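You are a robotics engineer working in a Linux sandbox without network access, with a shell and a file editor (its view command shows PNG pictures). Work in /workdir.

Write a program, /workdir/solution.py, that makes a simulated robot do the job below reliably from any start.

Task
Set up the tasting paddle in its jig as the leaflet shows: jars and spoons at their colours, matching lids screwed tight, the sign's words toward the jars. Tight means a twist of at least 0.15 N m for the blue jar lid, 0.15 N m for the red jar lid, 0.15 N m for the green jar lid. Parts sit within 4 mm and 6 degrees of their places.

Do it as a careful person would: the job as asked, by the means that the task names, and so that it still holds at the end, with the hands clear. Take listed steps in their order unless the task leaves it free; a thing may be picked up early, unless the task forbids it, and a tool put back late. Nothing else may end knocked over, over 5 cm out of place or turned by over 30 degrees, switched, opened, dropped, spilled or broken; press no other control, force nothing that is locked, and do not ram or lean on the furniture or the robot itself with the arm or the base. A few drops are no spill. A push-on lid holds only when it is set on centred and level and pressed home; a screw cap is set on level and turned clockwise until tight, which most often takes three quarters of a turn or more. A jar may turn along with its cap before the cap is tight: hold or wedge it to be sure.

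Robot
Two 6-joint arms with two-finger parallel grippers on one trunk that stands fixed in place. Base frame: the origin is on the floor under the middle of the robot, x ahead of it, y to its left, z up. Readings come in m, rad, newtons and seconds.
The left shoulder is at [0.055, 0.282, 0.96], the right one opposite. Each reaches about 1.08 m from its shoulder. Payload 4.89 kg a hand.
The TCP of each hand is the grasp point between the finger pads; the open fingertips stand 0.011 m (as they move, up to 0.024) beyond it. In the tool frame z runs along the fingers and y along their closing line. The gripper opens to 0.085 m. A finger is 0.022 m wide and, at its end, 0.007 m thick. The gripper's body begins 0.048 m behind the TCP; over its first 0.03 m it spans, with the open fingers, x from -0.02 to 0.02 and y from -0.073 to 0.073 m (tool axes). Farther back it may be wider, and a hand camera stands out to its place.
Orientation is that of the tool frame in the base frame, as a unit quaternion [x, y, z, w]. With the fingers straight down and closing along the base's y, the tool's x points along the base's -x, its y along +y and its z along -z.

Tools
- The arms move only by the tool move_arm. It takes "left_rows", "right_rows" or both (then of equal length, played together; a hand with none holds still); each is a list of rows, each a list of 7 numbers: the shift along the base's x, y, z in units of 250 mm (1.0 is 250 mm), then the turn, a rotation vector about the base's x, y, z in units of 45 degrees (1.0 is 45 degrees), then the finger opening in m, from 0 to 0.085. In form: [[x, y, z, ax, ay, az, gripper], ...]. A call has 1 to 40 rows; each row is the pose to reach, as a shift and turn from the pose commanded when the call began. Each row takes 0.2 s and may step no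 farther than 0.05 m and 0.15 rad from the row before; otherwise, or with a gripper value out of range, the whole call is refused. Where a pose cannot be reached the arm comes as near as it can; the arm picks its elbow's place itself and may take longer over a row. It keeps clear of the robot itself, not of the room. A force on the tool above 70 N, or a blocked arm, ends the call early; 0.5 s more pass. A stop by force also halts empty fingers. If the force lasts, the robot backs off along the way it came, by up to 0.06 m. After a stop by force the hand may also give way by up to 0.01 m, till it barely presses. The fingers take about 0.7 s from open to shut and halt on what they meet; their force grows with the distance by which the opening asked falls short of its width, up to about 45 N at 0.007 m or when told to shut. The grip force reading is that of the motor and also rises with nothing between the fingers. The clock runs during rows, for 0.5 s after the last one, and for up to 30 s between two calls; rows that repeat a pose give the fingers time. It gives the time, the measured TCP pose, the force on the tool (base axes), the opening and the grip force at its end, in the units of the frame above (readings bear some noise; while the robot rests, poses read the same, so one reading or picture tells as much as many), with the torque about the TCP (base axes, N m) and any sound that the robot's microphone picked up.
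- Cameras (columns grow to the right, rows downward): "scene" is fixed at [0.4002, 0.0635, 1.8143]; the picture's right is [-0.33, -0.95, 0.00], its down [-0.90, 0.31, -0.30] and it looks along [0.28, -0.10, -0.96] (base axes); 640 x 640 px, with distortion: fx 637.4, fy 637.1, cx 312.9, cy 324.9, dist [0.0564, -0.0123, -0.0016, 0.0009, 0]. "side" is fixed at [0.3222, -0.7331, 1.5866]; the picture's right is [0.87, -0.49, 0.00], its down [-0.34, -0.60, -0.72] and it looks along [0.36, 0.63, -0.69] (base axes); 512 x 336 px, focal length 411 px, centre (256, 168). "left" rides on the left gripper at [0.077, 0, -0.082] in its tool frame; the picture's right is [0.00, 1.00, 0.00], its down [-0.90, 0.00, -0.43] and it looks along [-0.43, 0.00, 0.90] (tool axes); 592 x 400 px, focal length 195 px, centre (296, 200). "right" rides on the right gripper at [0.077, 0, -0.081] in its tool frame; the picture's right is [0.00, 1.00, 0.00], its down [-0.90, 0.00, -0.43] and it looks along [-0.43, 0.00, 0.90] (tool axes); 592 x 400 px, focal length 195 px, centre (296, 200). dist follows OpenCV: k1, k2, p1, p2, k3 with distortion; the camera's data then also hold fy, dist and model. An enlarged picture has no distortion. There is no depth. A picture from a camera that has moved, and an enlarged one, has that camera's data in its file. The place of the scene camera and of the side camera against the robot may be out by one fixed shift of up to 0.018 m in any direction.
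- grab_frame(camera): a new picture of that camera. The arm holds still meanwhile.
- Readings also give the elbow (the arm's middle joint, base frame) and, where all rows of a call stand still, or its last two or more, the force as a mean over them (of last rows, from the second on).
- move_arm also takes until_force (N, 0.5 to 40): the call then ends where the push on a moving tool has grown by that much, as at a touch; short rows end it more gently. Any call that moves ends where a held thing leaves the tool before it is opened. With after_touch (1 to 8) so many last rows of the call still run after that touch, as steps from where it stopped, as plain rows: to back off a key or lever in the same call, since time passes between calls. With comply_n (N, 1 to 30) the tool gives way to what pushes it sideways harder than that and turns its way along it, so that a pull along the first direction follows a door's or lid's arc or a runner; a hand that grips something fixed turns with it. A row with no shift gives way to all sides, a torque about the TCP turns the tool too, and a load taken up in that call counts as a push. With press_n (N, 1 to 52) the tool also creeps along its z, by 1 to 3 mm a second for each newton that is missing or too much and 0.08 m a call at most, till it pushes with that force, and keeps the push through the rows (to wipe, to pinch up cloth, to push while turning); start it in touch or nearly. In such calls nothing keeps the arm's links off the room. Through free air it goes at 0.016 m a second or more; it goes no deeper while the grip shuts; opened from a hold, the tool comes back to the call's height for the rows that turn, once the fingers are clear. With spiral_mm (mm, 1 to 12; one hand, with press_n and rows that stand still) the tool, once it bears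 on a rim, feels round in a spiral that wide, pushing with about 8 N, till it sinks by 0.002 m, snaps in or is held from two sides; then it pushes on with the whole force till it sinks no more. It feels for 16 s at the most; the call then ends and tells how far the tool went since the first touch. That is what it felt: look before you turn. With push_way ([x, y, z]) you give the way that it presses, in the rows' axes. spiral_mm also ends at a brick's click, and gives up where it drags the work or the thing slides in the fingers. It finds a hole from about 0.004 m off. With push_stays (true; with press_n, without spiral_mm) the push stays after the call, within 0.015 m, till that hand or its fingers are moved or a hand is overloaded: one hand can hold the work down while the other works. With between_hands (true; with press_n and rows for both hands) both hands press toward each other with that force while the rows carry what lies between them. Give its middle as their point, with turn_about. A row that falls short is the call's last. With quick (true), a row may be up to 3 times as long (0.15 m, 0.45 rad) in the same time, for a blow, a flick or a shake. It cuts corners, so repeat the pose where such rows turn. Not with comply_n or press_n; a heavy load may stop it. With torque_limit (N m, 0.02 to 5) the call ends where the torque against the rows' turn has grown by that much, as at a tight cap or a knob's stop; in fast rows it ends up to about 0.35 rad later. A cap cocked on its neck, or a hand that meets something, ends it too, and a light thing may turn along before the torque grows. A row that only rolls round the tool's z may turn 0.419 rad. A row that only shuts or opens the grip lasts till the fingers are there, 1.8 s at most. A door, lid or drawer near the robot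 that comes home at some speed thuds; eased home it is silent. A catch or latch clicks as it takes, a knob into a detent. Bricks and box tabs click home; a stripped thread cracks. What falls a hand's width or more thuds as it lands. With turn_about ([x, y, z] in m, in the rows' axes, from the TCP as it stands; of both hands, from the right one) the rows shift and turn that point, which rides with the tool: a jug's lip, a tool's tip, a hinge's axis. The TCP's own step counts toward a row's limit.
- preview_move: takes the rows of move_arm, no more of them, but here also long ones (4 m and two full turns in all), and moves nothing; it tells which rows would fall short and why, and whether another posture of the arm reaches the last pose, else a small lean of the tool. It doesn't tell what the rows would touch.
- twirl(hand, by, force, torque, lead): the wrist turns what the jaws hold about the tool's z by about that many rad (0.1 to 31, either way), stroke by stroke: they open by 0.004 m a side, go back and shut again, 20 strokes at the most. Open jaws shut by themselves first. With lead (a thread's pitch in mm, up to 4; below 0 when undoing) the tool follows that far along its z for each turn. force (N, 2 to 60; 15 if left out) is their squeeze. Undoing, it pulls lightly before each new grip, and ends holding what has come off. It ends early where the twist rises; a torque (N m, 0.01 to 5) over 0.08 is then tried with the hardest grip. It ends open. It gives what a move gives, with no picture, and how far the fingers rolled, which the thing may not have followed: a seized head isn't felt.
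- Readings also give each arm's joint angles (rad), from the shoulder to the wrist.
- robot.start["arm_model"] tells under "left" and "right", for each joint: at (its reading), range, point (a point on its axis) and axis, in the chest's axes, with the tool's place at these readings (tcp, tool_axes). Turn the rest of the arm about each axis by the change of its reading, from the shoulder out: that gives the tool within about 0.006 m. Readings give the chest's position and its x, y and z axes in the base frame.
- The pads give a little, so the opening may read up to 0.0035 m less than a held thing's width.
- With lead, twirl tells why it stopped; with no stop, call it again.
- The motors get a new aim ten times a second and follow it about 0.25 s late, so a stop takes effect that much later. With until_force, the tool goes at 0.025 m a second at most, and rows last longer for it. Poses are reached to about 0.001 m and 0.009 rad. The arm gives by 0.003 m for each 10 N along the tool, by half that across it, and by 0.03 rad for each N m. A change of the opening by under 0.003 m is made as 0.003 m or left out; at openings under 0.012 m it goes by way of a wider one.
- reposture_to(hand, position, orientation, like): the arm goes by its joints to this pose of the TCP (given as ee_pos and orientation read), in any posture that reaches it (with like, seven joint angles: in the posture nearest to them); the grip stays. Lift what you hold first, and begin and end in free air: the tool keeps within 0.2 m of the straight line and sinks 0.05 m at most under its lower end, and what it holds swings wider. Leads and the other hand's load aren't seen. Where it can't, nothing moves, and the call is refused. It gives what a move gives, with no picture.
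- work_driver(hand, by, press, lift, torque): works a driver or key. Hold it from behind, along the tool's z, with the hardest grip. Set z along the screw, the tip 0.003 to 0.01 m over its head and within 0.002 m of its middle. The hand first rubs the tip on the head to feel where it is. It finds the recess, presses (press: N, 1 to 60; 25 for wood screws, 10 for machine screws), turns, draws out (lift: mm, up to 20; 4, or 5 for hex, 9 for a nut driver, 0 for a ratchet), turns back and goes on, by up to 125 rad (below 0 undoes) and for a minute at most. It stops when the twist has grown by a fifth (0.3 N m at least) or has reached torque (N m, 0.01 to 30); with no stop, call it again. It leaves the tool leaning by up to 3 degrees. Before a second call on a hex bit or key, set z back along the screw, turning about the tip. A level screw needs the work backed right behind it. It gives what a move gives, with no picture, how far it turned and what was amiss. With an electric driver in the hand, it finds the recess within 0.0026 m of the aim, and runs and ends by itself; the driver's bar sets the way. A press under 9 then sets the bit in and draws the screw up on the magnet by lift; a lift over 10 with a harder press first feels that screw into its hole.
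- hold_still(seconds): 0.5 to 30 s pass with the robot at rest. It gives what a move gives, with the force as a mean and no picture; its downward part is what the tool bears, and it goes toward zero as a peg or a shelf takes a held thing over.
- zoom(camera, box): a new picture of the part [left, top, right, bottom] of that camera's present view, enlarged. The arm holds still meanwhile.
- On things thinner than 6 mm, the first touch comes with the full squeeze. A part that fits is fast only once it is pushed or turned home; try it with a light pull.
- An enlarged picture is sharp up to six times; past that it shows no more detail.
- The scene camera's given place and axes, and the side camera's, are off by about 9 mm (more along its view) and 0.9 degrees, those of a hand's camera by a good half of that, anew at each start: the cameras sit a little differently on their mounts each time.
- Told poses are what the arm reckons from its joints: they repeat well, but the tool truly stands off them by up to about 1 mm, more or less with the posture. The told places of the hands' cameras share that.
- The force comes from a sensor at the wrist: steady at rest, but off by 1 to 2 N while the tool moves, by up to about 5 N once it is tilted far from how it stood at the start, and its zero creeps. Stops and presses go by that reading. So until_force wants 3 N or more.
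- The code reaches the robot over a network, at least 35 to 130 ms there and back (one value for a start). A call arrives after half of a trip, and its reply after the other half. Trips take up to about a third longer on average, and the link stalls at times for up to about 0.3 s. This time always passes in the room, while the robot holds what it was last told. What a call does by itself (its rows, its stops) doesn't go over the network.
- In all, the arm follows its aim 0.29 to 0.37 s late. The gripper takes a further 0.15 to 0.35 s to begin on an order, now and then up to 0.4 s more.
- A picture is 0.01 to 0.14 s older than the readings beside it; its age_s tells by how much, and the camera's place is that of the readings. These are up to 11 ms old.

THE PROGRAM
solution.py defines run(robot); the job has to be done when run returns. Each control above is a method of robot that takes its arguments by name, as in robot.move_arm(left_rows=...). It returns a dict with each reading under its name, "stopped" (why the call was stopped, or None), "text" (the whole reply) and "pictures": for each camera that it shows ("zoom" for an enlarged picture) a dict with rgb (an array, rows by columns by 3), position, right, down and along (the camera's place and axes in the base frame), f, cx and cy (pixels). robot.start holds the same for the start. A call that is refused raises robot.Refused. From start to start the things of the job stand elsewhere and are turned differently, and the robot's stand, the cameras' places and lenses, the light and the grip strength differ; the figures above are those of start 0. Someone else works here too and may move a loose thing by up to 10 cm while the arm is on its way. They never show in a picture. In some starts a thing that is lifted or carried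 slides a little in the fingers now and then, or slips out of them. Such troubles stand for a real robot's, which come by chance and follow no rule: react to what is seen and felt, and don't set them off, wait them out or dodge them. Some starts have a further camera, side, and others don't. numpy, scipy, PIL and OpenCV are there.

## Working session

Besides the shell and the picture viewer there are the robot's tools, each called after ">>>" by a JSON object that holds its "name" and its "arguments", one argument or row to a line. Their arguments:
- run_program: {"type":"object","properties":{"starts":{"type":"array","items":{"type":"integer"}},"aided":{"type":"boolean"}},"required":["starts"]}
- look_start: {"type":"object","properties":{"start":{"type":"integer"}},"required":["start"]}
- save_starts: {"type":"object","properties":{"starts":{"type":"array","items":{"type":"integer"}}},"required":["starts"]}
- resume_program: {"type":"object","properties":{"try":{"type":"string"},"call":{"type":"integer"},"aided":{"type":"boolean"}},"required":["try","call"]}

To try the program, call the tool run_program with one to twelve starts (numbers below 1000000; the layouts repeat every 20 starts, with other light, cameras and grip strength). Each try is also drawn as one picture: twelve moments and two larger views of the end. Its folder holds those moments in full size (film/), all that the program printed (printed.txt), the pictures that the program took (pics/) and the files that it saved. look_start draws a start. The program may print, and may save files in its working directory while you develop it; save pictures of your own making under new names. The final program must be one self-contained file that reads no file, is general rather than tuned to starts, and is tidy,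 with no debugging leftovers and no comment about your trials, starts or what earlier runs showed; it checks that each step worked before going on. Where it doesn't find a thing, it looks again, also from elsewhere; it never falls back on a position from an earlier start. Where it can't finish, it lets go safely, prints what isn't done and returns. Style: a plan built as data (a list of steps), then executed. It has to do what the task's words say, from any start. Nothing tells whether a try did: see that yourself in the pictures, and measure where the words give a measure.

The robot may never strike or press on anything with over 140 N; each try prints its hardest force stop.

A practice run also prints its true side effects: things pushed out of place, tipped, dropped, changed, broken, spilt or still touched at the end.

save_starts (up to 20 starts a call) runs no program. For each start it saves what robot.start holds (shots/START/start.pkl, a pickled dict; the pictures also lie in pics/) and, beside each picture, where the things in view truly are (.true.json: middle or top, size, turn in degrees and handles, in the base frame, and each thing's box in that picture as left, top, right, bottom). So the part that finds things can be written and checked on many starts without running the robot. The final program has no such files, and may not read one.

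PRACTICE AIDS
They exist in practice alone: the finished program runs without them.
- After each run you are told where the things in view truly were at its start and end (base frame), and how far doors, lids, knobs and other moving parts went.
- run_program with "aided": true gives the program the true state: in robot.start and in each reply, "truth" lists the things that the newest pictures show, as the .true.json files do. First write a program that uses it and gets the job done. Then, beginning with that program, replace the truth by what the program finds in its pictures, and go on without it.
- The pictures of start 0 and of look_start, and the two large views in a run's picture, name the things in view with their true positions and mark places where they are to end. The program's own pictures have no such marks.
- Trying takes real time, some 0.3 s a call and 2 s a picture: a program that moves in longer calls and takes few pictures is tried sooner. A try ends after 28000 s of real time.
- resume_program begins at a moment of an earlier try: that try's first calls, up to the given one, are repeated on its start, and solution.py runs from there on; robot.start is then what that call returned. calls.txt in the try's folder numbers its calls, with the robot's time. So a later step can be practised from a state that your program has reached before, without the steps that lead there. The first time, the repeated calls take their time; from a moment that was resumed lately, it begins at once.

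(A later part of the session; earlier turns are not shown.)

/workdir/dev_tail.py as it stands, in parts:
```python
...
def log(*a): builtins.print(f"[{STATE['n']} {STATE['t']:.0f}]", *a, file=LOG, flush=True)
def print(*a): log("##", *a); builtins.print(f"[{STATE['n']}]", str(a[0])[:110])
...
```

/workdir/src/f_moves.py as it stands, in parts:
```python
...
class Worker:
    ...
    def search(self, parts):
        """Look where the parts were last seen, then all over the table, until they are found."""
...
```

>>> {"name": "run_program", "arguments": {
  "starts": [1019,1002,2019,2015,2001,2010,2028,2008,2009,2031,2022,2004],
  "aided": true
}}

```text
start 1019: the program ran to its end; ended at 964 s after 467 calls; force stops 0; side effects: none; picture: runs/029_start1019/film.png
truly, at the start (base frame, m): blue sample jar middle [0.587, 0.298, 0.773], turned -21.0 degrees; blue tasting spoon middle [0.763, -0.195, 0.798], turned -90.0 degrees; red sample jar middle [0.652, 0.495, 0.771], turned -124.0 degrees; red tasting spoon middle [0.763, -0.075, 0.798], turned -90.0 degrees; green sample jar middle [0.501, 0.361, 0.765], turned 159.0 degrees; green tasting spoon middle [0.763, -0.135, 0.798], turned -90.0 degrees; tasting sign middle [0.783, 0.385, 0.8], turned -90.0 degrees; blue jar lid middle [0.523, -0.047, 0.755], turned -126.0 degrees; red jar lid middle [0.655, -0.175, 0.755], turned -90.0 degrees; green jar lid middle [0.66, -0.069, 0.755], turned 163.0 degrees; walnut paddle middle [0.71, 0.125, 0.761], turned -90.0 degrees; tasting board middle [0.675, 0.125, 0.752], turned -90.0 degrees
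truly, at the end (base frame, m): blue sample jar middle [0.694, 0.205, 0.783], turned -91.0 degrees; blue tasting spoon middle [0.728, 0.17, 0.807], turned -90.0 degrees; red sample jar middle [0.694, 0.127, 0.783], turned 123.0 degrees; red tasting spoon middle [0.728, 0.092, 0.807], turned -90.0 degrees; green sample jar middle [0.694, 0.049, 0.783], turned 90.0 degrees; green tasting spoon middle [0.728, 0.014, 0.807], turned -90.0 degrees; tasting sign middle [0.758, 0.126, 0.81], turned -90.0 degrees; blue jar lid middle [0.694, 0.205, 0.805], turned -175.0 degrees; red jar lid middle [0.694, 0.127, 0.805], turned -159.0 degrees; green jar lid middle [0.694, 0.049, 0.805], turned 139.0 degrees; orange t-shirt middle [0.665, -0.578, 0.768], its own corners (two of the hem, then the upper outer ends) [[0.667, -0.534, 0.742], [0.655, -0.604, 0.741], [0.731, -0.555, 0.751], [0.695, -0.504, 0.741]], the middle of its top edge [0.699, -0.522, 0.754], 19% lying open
[467] The paddle is set up.

start 1002: the program ran to its end; ended at 1154 s after 527 calls; force stops 0; side effects: none; picture: runs/029_start1002/film.png
truly, at the start (base frame, m): blue sample jar middle [0.723, 0.343, 0.773], turned -42.0 degrees; blue tasting spoon middle [0.863, -0.195, 0.798], turned -90.0 degrees; red sample jar middle [0.847, 0.407, 0.773], turned -178.0 degrees; red tasting spoon middle [0.863, -0.075, 0.798], turned -90.0 degrees; green sample jar middle [0.586, 0.368, 0.762], turned 88.0 degrees; green tasting spoon middle [0.863, -0.135, 0.798], turned -90.0 degrees; tasting sign middle [0.883, 0.385, 0.8], turned -90.0 degrees; blue jar lid middle [0.685, 0.002, 0.755], turned 178.0 degrees; red jar lid middle [0.791, -0.192, 0.755], turned -43.0 degrees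; green jar lid middle [0.703, -0.079, 0.755], turned -2.0 degrees; orange t-shirt middle [0.765, -0.578, 0.768], its own corners (two of the hem, then the upper outer ends) [[0.767, -0.534, 0.742], [0.755, -0.604, 0.741], [0.831, -0.555, 0.751], [0.795, -0.504, 0.741]], the middle of its top edge [0.799, -0.522, 0.754], 19% lying open
truly, at the end (base frame, m): blue sample jar middle [0.793, 0.205, 0.783], turned -155.0 degrees; blue tasting spoon middle [0.829, 0.17, 0.807], turned -90.0 degrees; red sample jar middle [0.793, 0.127, 0.783], turned 115.0 degrees; red tasting spoon middle [0.827, 0.092, 0.807], turned -90.0 degrees; green sample jar middle [0.793, 0.049, 0.783], turned 77.0 degrees; green tasting spoon middle [0.827, 0.014, 0.807], turned -90.0 degrees; tasting sign middle [0.855, 0.126, 0.81], turned -90.0 degrees; blue jar lid middle [0.793, 0.205, 0.805], turned 110.0 degrees; red jar lid middle [0.793, 0.127, 0.805], turned -112.0 degrees; green jar lid middle [0.793, 0.049, 0.805], turned -57.0 degrees; orange t-shirt middle [0.765, -0.578, 0.768], its own corners (two of the hem, then the upper outer ends) [[0.767, -0.534, 0.742], [0.755, -0.604, 0.741], [0.831, -0.555, 0.751], [0.795, -0.504, 0.741]], the middle of its top edge [0.799, -0.522, 0.754], 19% lying open
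[92] blue jar: the left arm was stopped on its way: stopped in row 7 (left hand): the held thing left the tool; the
[111] blue jar: it was moved
[527] The paddle is set up.

start 2019: the program ran to its end; ended at 1088 s after 524 calls; force stops 0; side effects: none; picture: runs/029_start2019/film.png
truly, at the start (base frame, m): blue sample jar middle [0.587, 0.298, 0.773], turned -21.0 degrees; blue tasting spoon middle [0.763, -0.195, 0.798], turned -90.0 degrees; red sample jar middle [0.652, 0.495, 0.771], turned -124.0 degrees; red tasting spoon middle [0.763, -0.075, 0.798], turned -90.0 degrees; green sample jar middle [0.501, 0.361, 0.765], turned 159.0 degrees; green tasting spoon middle [0.763, -0.135, 0.798], turned -90.0 degrees; tasting sign middle [0.783, 0.385, 0.8], turned -90.0 degrees; blue jar lid middle [0.523, -0.047, 0.755], turned -126.0 degrees; red jar lid middle [0.655, -0.175, 0.755], turned -90.0 degrees; green jar lid middle [0.66, -0.069, 0.755], turned 163.0 degrees; walnut paddle middle [0.71, 0.125, 0.761], turned -90.0 degrees; tasting board middle [0.675, 0.125, 0.752], turned -90.0 degrees
truly, at the end (base frame, m): blue sample jar middle [0.694, 0.205, 0.783], turned -88.0 degrees; blue tasting spoon middle [0.728, 0.171, 0.807], turned -90.0 degrees; red sample jar middle [0.694, 0.127, 0.783], turned 137.0 degrees; red tasting spoon middle [0.728, 0.093, 0.807], turned -90.0 degrees; green sample jar middle [0.695, 0.049, 0.783], turned 91.0 degrees; green tasting spoon middle [0.728, 0.015, 0.807], turned -90.0 degrees; tasting sign middle [0.759, 0.127, 0.81], turned -90.0 degrees; blue jar lid middle [0.694, 0.205, 0.805], turned 35.0 degrees; red jar lid middle [0.694, 0.127, 0.805], turned -145.0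 degrees; green jar lid middle [0.695, 0.049, 0.805], turned 94.0 degrees; orange t-shirt middle [0.665, -0.578, 0.768], its own corners (two of the hem, then the upper outer ends) [[0.667, -0.534, 0.742], [0.655, -0.604, 0.741], [0.731, -0.555, 0.751], [0.695, -0.504, 0.741]], the middle of its top edge [0.699, -0.522, 0.754], 19% lying open
[300] green lid: it was moved
[320] green lid: the right arm was stopped on its way: stopped in row 7 (right hand): the held thing left the tool; 
[524] The paddle is set up.

start 2015: the program ran to its end; ended at 1019 s after 468 calls; force stops 0; side effects: none; picture: runs/029_start2015/film.png
truly, at the start (base frame, m): blue sample jar middle [0.635, 0.263, 0.773], turned -100.0 degrees; blue tasting spoon middle [0.713, -0.245, 0.798], turned -90.0 degrees; red sample jar middle [0.604, 0.401, 0.773], turned -80.0 degrees; red tasting spoon middle [0.713, -0.125, 0.798], turned -90.0 degrees; green sample jar middle [0.447, 0.258, 0.765], turned 9.0 degrees; green tasting spoon middle [0.713, -0.185, 0.798], turned -90.0 degrees; tasting sign middle [0.733, 0.335, 0.8], turned -90.0 degrees; blue jar lid middle [0.471, -0.088, 0.754], turned 102.0 degrees; red jar lid middle [0.545, -0.271, 0.755], turned 127.0 degrees; green jar lid middle [0.595, -0.138, 0.755], turned 88.0 degrees; walnut paddle middle [0.66, 0.075, 0.761], turned -90.0 degrees; tasting board middle [0.625, 0.075, 0.752], turned -90.0 degrees; tasting leaflet middle [0.934, 0.084, 0.873], turned -94.0 degrees
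truly, at the end (base frame, m): blue sample jar middle [0.644, 0.155, 0.783], turned -170.0 degrees; blue tasting spoon middle [0.678, 0.12, 0.807], turned -90.0 degrees; red sample jar middle [0.643, 0.077, 0.783], turned -141.0 degrees; red tasting spoon middle [0.676, 0.042, 0.807], turned -90.0 degrees; green sample jar middle [0.643, -0.002, 0.783], turned -45.0 degrees; green tasting spoon middle [0.678, -0.036, 0.807], turned -90.0 degrees; tasting sign middle [0.708, 0.077, 0.81], turned -90.0 degrees; blue jar lid middle [0.644, 0.155, 0.805], turned 35.0 degrees; red jar lid middle [0.643, 0.077, 0.805], turned 65.0 degrees; green jar lid middle [0.643, -0.002, 0.805], turned 34.0 degrees; orange t-shirt middle [0.615, -0.628, 0.768], its own corners (two of the hem, then the upper outer ends) [[0.617, -0.584, 0.742], [0.605, -0.654, 0.741], [0.681, -0.605, 0.751], [0.645, -0.554, 0.741]], the middle of its top edge [0.649, -0.572, 0.754], 19% lying open
[468] The paddle is set up.

start 2001: the program ran to its end; ended at 971 s after 449 calls; force stops 0; side effects: none; picture: runs/029_start2001/film.png
truly, at the start (base frame, m): blue sample jar middle [0.778, 0.267, 0.773], turned -56.0 degrees; blue tasting spoon middle [0.863, -0.245, 0.798], turned -90.0 degrees; red sample jar middle [0.783, 0.42, 0.773], turned 16.0 degrees; red tasting spoon middle [0.863, -0.125, 0.798], turned -90.0 degrees; green sample jar middle [0.598, 0.306, 0.765], turned -117.0 degrees; green tasting spoon middle [0.863, -0.185, 0.798], turned -90.0 degrees; tasting sign middle [0.883, 0.335, 0.8], turned -90.0 degrees; blue jar lid middle [0.667, -0.096, 0.755], turned -102.0 degrees; red jar lid middle [0.726, -0.25, 0.755], turned 127.0 degrees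; green jar lid middle [0.782, -0.141, 0.755], turned 152.0 degrees; tasting board middle [0.775, 0.075, 0.752], turned -90.0 degrees; walnut paddle middle [0.81, 0.075, 0.761], turned -90.0 degrees
truly, at the end (base frame, m): blue sample jar middle [0.793, 0.155, 0.783], turned -124.0 degrees; blue tasting spoon middle [0.828, 0.121, 0.807], turned -90.0 degrees; red sample jar middle [0.794, 0.077, 0.783], turned -43.0 degrees; red tasting spoon middle [0.828, 0.042, 0.807], turned -89.0 degrees; green sample jar middle [0.794, -0.002, 0.783], turned -177.0 degrees; green tasting spoon middle [0.828, -0.036, 0.807], turned -90.0 degrees; tasting sign middle [0.858, 0.076, 0.81], turned -90.0 degrees; blue jar lid middle [0.793, 0.155, 0.805], turned -170.0 degrees; red jar lid middle [0.794, 0.077, 0.805], turned 70.0 degrees; green jar lid middle [0.794, -0.002, 0.805], turned 94.0 degrees; orange t-shirt middle [0.765, -0.628, 0.768], its own corners (two of the hem, then the upper outer ends) [[0.767, -0.584, 0.742], [0.755, -0.654, 0.741], [0.831, -0.605, 0.751], [0.795, -0.554, 0.741]], the middle of its top edge [0.799, -0.572, 0.754], 19% lying open
[449] The paddle is set up.

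start 2010: the program ran to its end; ended at 922 s after 448 calls; force stops 0; side effects: none; picture: runs/029_start2010/film.png
truly, at the start (base frame, m): blue sample jar middle [0.713, 0.212, 0.773], turned -37.0 degrees; blue tasting spoon middle [0.813, -0.295, 0.798], turned -90.0 degrees; red sample jar middle [0.692, 0.351, 0.773], turned -104.0 degrees; red tasting spoon middle [0.813, -0.175, 0.798], turned -90.0 degrees; green sample jar middle [0.627, 0.267, 0.773], turned -55.0 degrees; green tasting spoon middle [0.813, -0.235, 0.798], turned -90.0 degrees; tasting sign middle [0.833, 0.285, 0.8], turned -90.0 degrees; blue jar lid middle [0.608, -0.168, 0.755], turned -164.0 degrees; red jar lid middle [0.734, -0.293, 0.755], turned -156.0 degrees; green jar lid middle [0.681, -0.164, 0.755], turned 84.0 degrees; tasting board middle [0.725, 0.025, 0.752], turned -90.0 degrees; walnut paddle middle [0.76, 0.025, 0.761], turned -90.0 degrees
truly, at the end (base frame, m): blue sample jar middle [0.743, 0.104, 0.783], turned -89.0 degrees; blue tasting spoon middle [0.776, 0.07, 0.807], turned -90.0 degrees; red sample jar middle [0.743, 0.026, 0.783], turned -150.0 degrees; red tasting spoon middle [0.78, -0.008, 0.807], turned -90.0 degrees; green sample jar middle [0.743, -0.052, 0.783], turned -106.0 degrees; green tasting spoon middle [0.777, -0.086, 0.807], turned -90.0 degrees; tasting sign middle [0.808, 0.026, 0.81], turned -90.0 degrees; blue jar lid middle [0.743, 0.104, 0.805], turned 145.0 degrees; red jar lid middle [0.743, 0.026, 0.805], turned 158.0 degrees; green jar lid middle [0.743, -0.052, 0.805], turned 4.0 degrees; orange t-shirt middle [0.715, -0.678, 0.768], its own corners (two of the hem, then the upper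 outer ends) [[0.717, -0.634, 0.742], [0.705, -0.704, 0.741], [0.781, -0.655, 0.751], [0.745, -0.604, 0.741]], the middle of its top edge [0.749, -0.622, 0.754], 19% lying open
[448] The paddle is set up.

start 2028: the program ran to its end; ended at 1657 s after 741 calls; force stops 0; side effects: none; picture: runs/029_start2028/film.png
truly, at the start (base frame, m): blue sample jar middle [0.556, 0.286, 0.773], turned 179.0 degrees; blue tasting spoon middle [0.713, -0.245, 0.798], turned -90.0 degrees; red sample jar middle [0.569, 0.403, 0.773], turned 32.0 degrees; red tasting spoon middle [0.713, -0.125, 0.798], turned -90.0 degrees; green sample jar middle [0.464, 0.267, 0.77], turned 177.0 degrees; green tasting spoon middle [0.713, -0.185, 0.798], turned -90.0 degrees; tasting sign middle [0.733, 0.335, 0.8], turned -90.0 degrees; blue jar lid middle [0.504, -0.126, 0.755], turned -85.0 degrees; red jar lid middle [0.636, -0.316, 0.747], turned -65.0 degrees; green jar lid middle [0.62, -0.135, 0.755], turned -90.0 degrees; walnut paddle middle [0.66, 0.075, 0.761], turned -90.0 degrees; tasting board middle [0.625, 0.075, 0.752], turned -90.0 degrees; tasting leaflet middle [0.932, 0.177, 0.873], turned -96.0 degrees
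truly, at the end (base frame, m): blue sample jar middle [0.642, 0.155, 0.783], turned 122.0 degrees; blue tasting spoon middle [0.677, 0.12, 0.807], turned -90.0 degrees; red sample jar middle [0.642, 0.077, 0.783], turned 7.0 degrees; red tasting spoon middle [0.678, 0.043, 0.807], turned -90.0 degrees; green sample jar middle [0.498, 0.026, 0.773], turned 157.0 degrees; green tasting spoon middle [0.677, -0.036, 0.807], turned -90.0 degrees; tasting sign middle [0.706, 0.076, 0.81], turned -90.0 degrees; blue jar lid middle [0.642, 0.155, 0.805], turned -143.0 degrees; red jar lid middle [0.642, 0.077, 0.805], turned -30.0 degrees; green jar lid middle [0.498, 0.026, 0.795], turned -106.0 degrees; orange t-shirt middle [0.615, -0.628, 0.768], its own corners (two of the hem, then the upper outer ends) [[0.617, -0.584, 0.742], [0.605, -0.654, 0.741], [0.681, -0.605, 0.751], [0.645, -0.554, 0.741]], the middle of its top edge [0.649, -0.572, 0.754], 19% lying open
[324] green lid: it did not get tight
[327] green lid: it is no longer where it was
[397] green lid: it is no longer where it was
[495] green lid: it was not found
[593] green lid: it was not found
[741] Not done: green lid (it was not found).

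start 2008: the program ran to its end; ended at 979 s after 456 calls; force stops 0; side effects: none; picture: runs/029_start2008/film.png
truly, at the start (base frame, m): blue sample jar middle [0.556, 0.286, 0.773], turned 179.0 degrees; blue tasting spoon middle [0.713, -0.245, 0.798], turned -90.0 degrees; red sample jar middle [0.569, 0.403, 0.773], turned 32.0 degrees; red tasting spoon middle [0.713, -0.125, 0.798], turned -90.0 degrees; green sample jar middle [0.464, 0.267, 0.77], turned 177.0 degrees; green tasting spoon middle [0.713, -0.185, 0.798], turned -90.0 degrees; tasting sign middle [0.733, 0.335, 0.8], turned -90.0 degrees; blue jar lid middle [0.504, -0.126, 0.755], turned -85.0 degrees; red jar lid middle [0.636, -0.316, 0.747], turned -65.0 degrees; green jar lid middle [0.62, -0.135, 0.755], turned -90.0 degrees; walnut paddle middle [0.66, 0.075, 0.761], turned -90.0 degrees; tasting board middle [0.625, 0.075, 0.752], turned -90.0 degrees
truly, at the end (base frame, m): blue sample jar middle [0.644, 0.155, 0.783], turned 117.0 degrees; blue tasting spoon middle [0.68, 0.121, 0.807], turned -90.0 degrees; red sample jar middle [0.644, 0.077, 0.783], turned -35.0 degrees; red tasting spoon middle [0.68, 0.043, 0.807], turned -90.0 degrees; green sample jar middle [0.643, -0.001, 0.783], turned 105.0 degrees; green tasting spoon middle [0.678, -0.035, 0.807], turned -90.0 degrees; tasting sign middle [0.708, 0.076, 0.81], turned -90.0 degrees; blue jar lid middle [0.644, 0.155, 0.805], turned -146.0 degrees; red jar lid middle [0.644, 0.077, 0.805], turned -55.0 degrees; green jar lid middle [0.643, -0.001, 0.805], turned -148.0 degrees; orange t-shirt middle [0.615, -0.628, 0.768], its own corners (two of the hem, then the upper outer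 ends) [[0.617, -0.584, 0.742], [0.605, -0.654, 0.741], [0.681, -0.605, 0.751], [0.645, -0.554, 0.741]], the middle of its top edge [0.649, -0.572, 0.754], 19% lying open
[456] The paddle is set up.

start 2009: the program ran to its end; ended at 955 s after 464 calls; force stops 0; side effects: none; picture: runs/029_start2009/film.png
truly, at the start (base frame, m): blue sample jar middle [0.619, 0.197, 0.773], turned 1.0 degrees; blue tasting spoon middle [0.763, -0.345, 0.798], turned -90.0 degrees; red sample jar middle [0.64, 0.321, 0.773], turned 66.0 degrees; red tasting spoon middle [0.763, -0.225, 0.798], turned -90.0 degrees; green sample jar middle [0.535, 0.185, 0.773], turned -23.0 degrees; green tasting spoon middle [0.763, -0.285, 0.798], turned -90.0 degrees; tasting sign middle [0.783, 0.235, 0.8], turned -90.0 degrees; blue jar lid middle [0.53, -0.254, 0.755], turned -113.0 degrees; red jar lid middle [0.595, -0.413, 0.747], turned 127.0 degrees; green jar lid middle [0.677, -0.209, 0.755], turned 97.0 degrees; walnut paddle middle [0.71, -0.025, 0.761], turned -90.0 degrees; tasting board middle [0.675, -0.025, 0.752], turned -90.0 degrees
truly, at the end (base frame, m): blue sample jar middle [0.694, 0.055, 0.783], turned -62.0 degrees; blue tasting spoon middle [0.728, 0.02, 0.807], turned -90.0 degrees; red sample jar middle [0.694, -0.023, 0.783], turned -1.0 degrees; red tasting spoon middle [0.73, -0.058, 0.807], turned -90.0 degrees; green sample jar middle [0.694, -0.101, 0.783], turned -86.0 degrees; green tasting spoon middle [0.726, -0.136, 0.807], turned -90.0 degrees; tasting sign middle [0.758, -0.023, 0.81], turned -90.0 degrees; blue jar lid middle [0.694, 0.055, 0.805], turned -176.0 degrees; red jar lid middle [0.694, -0.023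, 0.805], turned 135.0 degrees; green jar lid middle [0.694, -0.101, 0.805], turned 95.0 degrees; orange t-shirt middle [0.665, -0.728, 0.768], its own corners (two of the hem, then the upper outer ends) [[0.667, -0.684, 0.742], [0.655, -0.754, 0.741], [0.731, -0.705, 0.751], [0.695, -0.654, 0.741]], the middle of its top edge [0.699, -0.672, 0.754], 19% lying open
[464] The paddle is set up.

start 2031: the program ran to its end; ended at 992 s after 454 calls; force stops 0; side effects: none; picture: runs/029_start2031/film.png
truly, at the start (base frame, m): blue sample jar middle [0.683, 0.154, 0.773], turned -10.0 degrees; blue tasting spoon middle [0.813, -0.345, 0.798], turned -90.0 degrees; red sample jar middle [0.722, 0.354, 0.769], turned -106.0 degrees; red tasting spoon middle [0.813, -0.225, 0.798], turned -90.0 degrees; green sample jar middle [0.613, 0.142, 0.773], turned -54.0 degrees; green tasting spoon middle [0.813, -0.285, 0.798], turned -90.0 degrees; tasting sign middle [0.833, 0.235, 0.8], turned -90.0 degrees; blue jar lid middle [0.616, -0.145, 0.755], turned 129.0 degrees; red jar lid middle [0.67, -0.359, 0.755], turned -41.0 degrees; green jar lid middle [0.684, -0.244, 0.755], turned -170.0 degrees; tasting board middle [0.725, -0.025, 0.752], turned -90.0 degrees; walnut paddle middle [0.76, -0.025, 0.761], turned -90.0 degrees
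truly, at the end (base frame, m): blue sample jar middle [0.743, 0.055, 0.783], turned -55.0 degrees; blue tasting spoon middle [0.777, 0.021, 0.807], turned -90.0 degrees; red sample jar middle [0.743, -0.024, 0.783], turned -152.0 degrees; red tasting spoon middle [0.777, -0.058, 0.807], turned -90.0 degrees; green sample jar middle [0.743, -0.101, 0.783], turned -120.0 degrees; green tasting spoon middle [0.777, -0.136, 0.807], turned -90.0 degrees; tasting sign middle [0.806, -0.024, 0.81], turned -90.0 degrees; blue jar lid middle [0.743, 0.055, 0.805], turned 68.0 degrees; red jar lid middle [0.743, -0.024, 0.805], turned -90.0 degrees; green jar lid middle [0.743, -0.101, 0.805], turned 126.0 degrees
[454] The paddle is set up.

start 2022: the program ran to its end; ended at 1046 s after 478 calls; force stops 0; side effects: none; picture: runs/029_start2022/film.png
truly, at the start (base frame, m): blue sample jar middle [0.723, 0.343, 0.773], turned -42.0 degrees; blue tasting spoon middle [0.863, -0.195, 0.798], turned -90.0 degrees; red sample jar middle [0.847, 0.407, 0.773], turned -178.0 degrees; red tasting spoon middle [0.863, -0.075, 0.798], turned -90.0 degrees; green sample jar middle [0.586, 0.368, 0.762], turned 88.0 degrees; green tasting spoon middle [0.863, -0.135, 0.798], turned -90.0 degrees; tasting sign middle [0.883, 0.385, 0.8], turned -90.0 degrees; blue jar lid middle [0.685, 0.002, 0.755], turned 178.0 degrees; red jar lid middle [0.791, -0.192, 0.755], turned -43.0 degrees; green jar lid middle [0.703, -0.079, 0.755], turned -2.0 degrees; orange t-shirt middle [0.765, -0.578, 0.768], its own corners (two of the hem, then the upper outer ends) [[0.767, -0.534, 0.742], [0.755, -0.604, 0.741], [0.831, -0.555, 0.751], [0.795, -0.504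, 0.741]], the middle of its top edge [0.799, -0.522, 0.754], 19% lying open
truly, at the end (base frame, m): blue sample jar middle [0.795, 0.204, 0.783], turned -111.0 degrees; blue tasting spoon middle [0.828, 0.17, 0.807], turned -90.0 degrees; red sample jar middle [0.795, 0.126, 0.783], turned 117.0 degrees; red tasting spoon middle [0.829, 0.092, 0.807], turned -90.0 degrees; green sample jar middle [0.794, 0.049, 0.783], turned 62.0 degrees; green tasting spoon middle [0.83, 0.014, 0.807], turned -90.0 degrees; tasting sign middle [0.858, 0.126, 0.81], turned -90.0 degrees; blue jar lid middle [0.795, 0.204, 0.805], turned 109.0 degrees; red jar lid middle [0.795, 0.126, 0.805], turned -113.0 degrees; green jar lid middle [0.794, 0.049, 0.805], turned -71.0 degrees; orange t-shirt middle [0.765, -0.578, 0.768], its own corners (two of the hem, then the upper outer ends) [[0.767, -0.534, 0.742], [0.755, -0.604, 0.741], [0.831, -0.555, 0.751], [0.795, -0.504, 0.741]], the middle of its top edge [0.799, -0.522, 0.754], 19% lying open
[478] The paddle is set up.

start 2004: the program ran to its end; ended at 993 s after 486 calls; force stops 0; side effects: none; picture: runs/029_start2004/film.png
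truly, at the start (base frame, m): blue sample jar middle [0.61, 0.3, 0.773], turned 129.0 degrees; blue tasting spoon middle [0.763, -0.245, 0.798], turned -90.0 degrees; red sample jar middle [0.693, 0.404, 0.773], turned -122.0 degrees; red tasting spoon middle [0.763, -0.125, 0.798], turned -90.0 degrees; green sample jar middle [0.513, 0.258, 0.77], turned 34.0 degrees; green tasting spoon middle [0.763, -0.185, 0.798], turned -90.0 degrees; tasting sign middle [0.783, 0.335, 0.8], turned -90.0 degrees; blue jar lid middle [0.563, -0.094, 0.755], turned -180.0 degrees; red jar lid middle [0.624, -0.281, 0.755], turned -16.0 degrees; green jar lid middle [0.629, -0.155, 0.755], turned 10.0 degrees; tasting board middle [0.675, 0.075, 0.752], turned -90.0 degrees; walnut paddle middle [0.71, 0.075, 0.761], turned -90.0 degrees
truly, at the end (base frame, m): blue sample jar middle [0.693, 0.155, 0.783], turned 73.0 degrees; blue tasting spoon middle [0.727, 0.121, 0.807], turned -90.0 degrees; red sample jar middle [0.693, 0.077, 0.783], turned 169.0 degrees; red tasting spoon middle [0.73, 0.043, 0.807], turned -90.0 degrees; green sample jar middle [0.693, -0.001, 0.783], turned -28.0 degrees; green tasting spoon middle [0.728, -0.036, 0.807], turned -90.0 degrees; tasting sign middle [0.758, 0.077, 0.81], turned -90.0 degrees; blue jar lid middle [0.693, 0.155, 0.805], turned 124.0 degrees; red jar lid middle [0.693, 0.077, 0.805], turned -86.0 degrees; green jar lid middle [0.693, -0.001, 0.805], turned -56.0 degrees; orange t-shirt middle [0.665, -0.628, 0.768], its own corners (two of the hem, then the upper outer ends) [[0.667, -0.584, 0.742], [0.655, -0.654, 0.741], [0.731, -0.605, 0.751], [0.695, -0.554, 0.741]], the middle of its top edge [0.699, -0.572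, 0.754], 19% lying open
[279] green lid: the fingers did not close on it
[291] green lid: it is no longer where it was
[486] The paddle is set up.
```

```bash
cd /workdir; grep -v anchor runs/029_start2028/log.txt | awk -F'[][ ]' '$2>=262 && $2<=400' | cut -c1-150 | sed 's/  */ /g'
```

```text
[268 608] follow [-0.8 1.3 -1.4] [0.89] [0.6604 0.0743 0.7745]
[268 608] confirm red lid [-0.5 0.2 0.2] 1.2 [1. 0.91] [0.644 0.075 0.806] err [ 0.6 -1.5 0.7] tilt 1.2/0
[274 618] at green lid [ 0.619 -0.135 0.755] err [-0.5 -0.6 -0.3] tilt 0.1/0
[274 618] route green lid right no 0 lean 0 pick yaw 0 place yaw 0 open 0.064 direct
[278 626] last look [0.9]
[281 633] lifted [ 0. 0. 15.]
[285 643] witness left [0.5367 0.1835 1.047 ] -60
[287 643] held green lid shift [-1.2 -1.7 0.4] rot [-0.3 1.5 0. ] [ 0.645 -0.005 0.831] err [ 1.5 -1.5 -0.9] tilt 1.5/0 [0.88 0.88]
[291 655] ! move_arm {'until_force': 5} stopped in row 16 (right hand): the force on the tool changed by as much as 
[291 655] lowered True [ 0.9 -0.6 -0.8] [ 0.7 -0.6 -0.2]
[292 659] stroke 17 -125 [ 0.6456 -0.0023 0.8251] [-5.6 3. 4.7] -0.02 0.0455
[293 661] stroke 2 -125 [ 0.6456 -0.0024 0.8251] [-0.4 -0.1 -1.2] -0.05 0.0567
[295 673] stroke 52 125 [ 0.6458 -0.0046 0.8246] [ 0. 0.1 -1.3] -0.04 0.0567
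[296 675] stroke 2 125 [ 0.6459 -0.0046 0.8247] [ 0.1 -0.2 -1.4] -0.04 0.0452
[297 682] stroke 31 -110 [ 0.6451 -0.0022 0.8225] [-1.2 5. 4.8] 0.13 0.0452
[298 684] stroke 2 -109 [ 0.6451 -0.0022 0.8226] [ 0.1 -0.4 -1.1] -0.06 0.0572
[299 692] stroke 36 59 [ 0.6456 -0.0064 0.8195] [ 0.1 0.1 -0.9] -0.05 0.0572
[300 695] stroke 2 60 [ 0.644 -0.0058 0.8201] [-3.3 3.3 0.4] -0.02 0.0455
[301 696] stroke 2 60 [ 0.6432 -0.0051 0.8181] [ 1.8 -2.3 13.6] -0.05 0.0455
[302 698] stroke 6 46 [ 0.6427 -0.003 0.816 ] [ 3.1 -3.9 7.3] 0.06 0.0452
[303 700] stroke 6 32 [ 0.6433 -0.002 0.8145] [ 2.7 -7.1 11.3] 0.08 0.0447
[304 702] stroke 6 18 [ 0.6442 -0.0011 0.814 ] [ 1.4 -11.2 11.4] 0.22 0.0447
[305 704] stroke 6 4 [ 0.6463 -0.0009 0.8124] [ 3.3 -10.7 8.5] 0.26 0.0452
[306 706] stroke 2 4 [ 0.6464 -0.0011 0.8126] [ 0.1 -0.4 -1. ] -0.05 0.0572
[307 710] stroke 14 59 [ 0.6426 -0.0003 0.8176] [ 0.2 -0.2 -1.9] -0.07 0.0577
[308 712] stroke 2 59 [ 0.6438 -0.0008 0.8183] [ 1.3 -2.8 0. ] -0.04 0.0455
[309 713] stroke 2 59 [ 0.6435 -0.0002 0.8174] [ 9.8 -9.5 12.8] -0.02 0.0455
[310 715] stroke 6 45 [0.6459 0.0014 0.8149] [12. -8.4 12.2] 0.26 0.0447
[311 717] stroke 6 31 [0.6478 0.0021 0.8141] [ 12.2 -10.3 12. ] 0.33 0.0452
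[312 719] stroke 6 17 [0.6492 0.0011 0.8136] [ 8.3 -12.6 11.3] 0.32 0.0452
[313 721] stroke 2 18 [0.6493 0.001 0.8138] [-0.2 -0.2 -1.2] -0.05 0.0572
[314 724] stroke 11 59 [ 0.6401 -0.0003 0.8146] [ 0.4 0. -1.3] -0.07 0.0572
[315 726] stroke 2 59 [ 0.6422 -0.0003 0.8164] [ 4.4 -2.9 0.1] -0.04 0.0452
[316 728] stroke 2 59 [ 0.6418 -0. 0.8163] [ 15.1 -10. 12.4] -0.04 0.0452
[317 730] stroke 6 45 [0.6448 0.0018 0.8156] [17.4 -9.9 12.2] 0.44 0.0447
[318 732] stroke 6 31 [0.6467 0.0022 0.8125] [ 14.3 -10.5 9.2] 0.31 0.0455
[319 734] stroke 2 32 [0.6469 0.0021 0.8127] [-0.4 -0.6 -0.8] -0.04 0.0577
[320 737] stroke 8 59 [ 0.6382 -0.0006 0.8147] [ 0. 0.3 -1.5] -0.06 0.0577
[321 739] stroke 2 59 [ 0.6407 -0.002 0.8168] [ 6.3 -2.7 1.2] -0.06 0.0455
[322 740] stroke 2 59 [ 0.6402 -0.0015 0.8166] [ 16.8 -11.1 11.6] -0.06 0.0455
[323 742] stroke 6 45 [0.6429 0.0006 0.8158] [17.8 -9.7 11.5] 0.32 0.0447
[324 744] stroke 6 31 [0.6442 0.001 0.8124] [ 15.9 -12.1 11.3] 0.26 0.0455
[324 744] ## green lid: it did not get tight
[327 750] ## green lid: it is no longer where it was
[335 767] at sign [0.734 0.334 0.802] err [ 1.6 -2.2 2. ] tilt 2.9/3
[343 783] at blue spoon [ 0.71 -0.244 0.799] err [-2.3 -0.4 2.5] tilt 1.1/3
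[343 783] at red spoon [ 0.711 -0.124 0.799] err [-0.9 -0.1 2.5] tilt 3.0/3
[343 783] at green spoon [ 0.711 -0.184 0.799] err [-1.4 0.2 2.2] tilt 1.9/3
[343 783] at green lid [0.637 0.002 0.809] err [-2.6 -0.1 1.6] tilt 5.1/6
[351 796] at green lid [0.639 0.001 0.805] err [-1. -0.8 -1.9] tilt 173.1/6
[351 796] route green lid right no 9 lean 135 pick yaw -45 place yaw -90 open 0.064 relay [0.5254 0.0242 0.7715] [-0. 1. 0.]
[355 809] last look [0.69]
[358 817] lifted [-0. 0. 15.]
[361 829] ! move_arm {'until_force': 5} stopped in row 10 (right hand): the force on the tool changed by as much as 
[361 829] lowered True [-0.4 -1.3 -1.1] [ 1.5 -0.9 -1.3]
[370 848] at green lid [0.524 0.022 0.77 ] err [-0.7 0.1 -1. ] tilt 89.1/89
[370 848] route green lid right no 7 lean 45 pick yaw -91 place yaw 0 open 0.064 relay [0.5254 0.0242 0.7555] [0. 0. 1.]
[374 865] last look [0.86]
[377 873] lifted [ 0. -0. 15.]
[381 886] ! move_arm {'until_force': 5} stopped in row 6 (right hand): the force on the tool changed by as much as 
[382 888] ! move_arm {'press_n': 7, 'push_way': [0, 0, -1]} 
[383 905] ! move_arm {'press_n': 7, 'push_way': [0, 0, -1], 'spiral_mm': 3} ['the right tool went since the first touch: [-0.0031, -0.0004, -0.001
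[383 905] lowered False [-2.6 0.7 13.5] [ 3.7 -4.9 3.6]
[397 928] ## green lid: it is no longer where it was
```

```bash
cd /workdir; cat > t42.py <<'E'
import re,glob,numpy as np,sys
np.set_printoptions(precision=2,suppress=True,linewidth=200)
pat=re.compile(r'stroke (\d+) (-?\d+) \[(.*?)\] \[(.*?)\] (\S+) (\S+)')
def screws(f):
    out=[];cur=None;held=None
    for l in open(f):
        if 'held' in l and 'lid shift' in l: held=np.array(re.search(r'shift \[(.*?)\]',l)[1].split(),float)
        m=pat.search(l)
        if m:
            if cur is None: cur=[];out.append((held,cur))
            cur.append((int(m[1]),int(m[2]),np.array(m[3].split(),float),np.array(m[4].split(),float),float(m[5]),float(m[6])))
        elif '!' not in l: cur=None
    return out
if __name__=='__main__':
  R=[];B=[];F=[]
  for f in sorted(glob.glob('runs/0*/log.txt')):
    if int(f[5:8])<int(sys.argv[1]): continue
    for held,s in screws(f):
        rounds=[];prev=0
        for n,y,p,ft,t,o in s:
            if n==6 and o<.05 and ft[2]>6:
                if prev!=6: rounds.append([])
                rounds[-1].append((t,p[2]))
            prev=n
        if not rounds: continue
        z=[t for n,y,p,ft,t,o in s if o>.05]; B.append((np.mean(z),np.std(z)))
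        F.append((np.hypot(*s[0][3][:2]),np.hypot(*held[:2]),abs(held[0]),abs(held[1])))
        R.append((f[5:-8],rounds,np.mean(z)))
  print(len(R),'rounds',np.bincount([len(r[1]) for r in R]),'strokes in r1',np.bincount([len(r[1][0]) for r in R]))
  B=np.array(B);print('bias',B[:,0].min(),B[:,0].max(),B[:,0].std(),'noise',np.median(B[:,1]))
  for k in range(5):
      v=np.array([r[1][0][k][0]-r[2] for r in R if len(r[1][0])>k]); print(k,np.percentile(v,[0,5,25,50,75,100]))
  print('sink',np.percentile([(r[1][0][0][1]-r[1][0][-1][1])*1e3 for r in R],[0,25,50,75,90,100]),'end z',np.percentile([r[1][0][-1][1]*1e3 for r in R],[0,5,25,50,75,100]))
  F=np.array(F);print('side force',np.percentile(F[:,0],[25,50,75,95,100]),np.corrcoef(F.T)[0])
  for n,r,b in R:
      if len(r)>1: print(n,round(b,2),[[t for t,_ in x] for x in r])
E
python t42.py 16
```

```text
145 rounds [  0 142   2   0   1] strokes in r1 [  0   0   0   0   1 132  10   0   0   2]
bias -0.054000000000000006 0.0675 0.016316791108655478 noise 0.007071067811865475
0 [0.02 0.11 0.16 0.18 0.2  0.29]
1 [0.02 0.14 0.21 0.23 0.26 0.34]
2 [0.03 0.16 0.2  0.25 0.29 0.42]
3 [0.01 0.16 0.22 0.27 0.31 0.44]
4 [0.02 0.18 0.23 0.27 0.32 0.43]
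sink [-0.5  0.1  0.5  1.   2.1  5.8] end z [811.6  816.42 818.6  819.5  820.2  825.8 ]
side force [2.06 3.1  4.05 6.06 8.44] [1.   0.47 0.17 0.49]
020_start13 -0.02 [[0.03, 0.02, 0.02, 0.03, 0.02, 0.04, 0.02, 0.11, 0.22], [0.21, 0.24, 0.2, 0.41, 0.32]]
029_start2019 0.0 [[0.02, 0.02, 0.03, 0.01, 0.02, 0.02, 0.02, 0.1, 0.16], [0.24, 0.28, 0.37, 0.24, 0.25]]
029_start2028 -0.05 [[0.06, 0.08, 0.22, 0.26], [0.26, 0.33, 0.32], [0.44, 0.31], [0.32, 0.26]]
```

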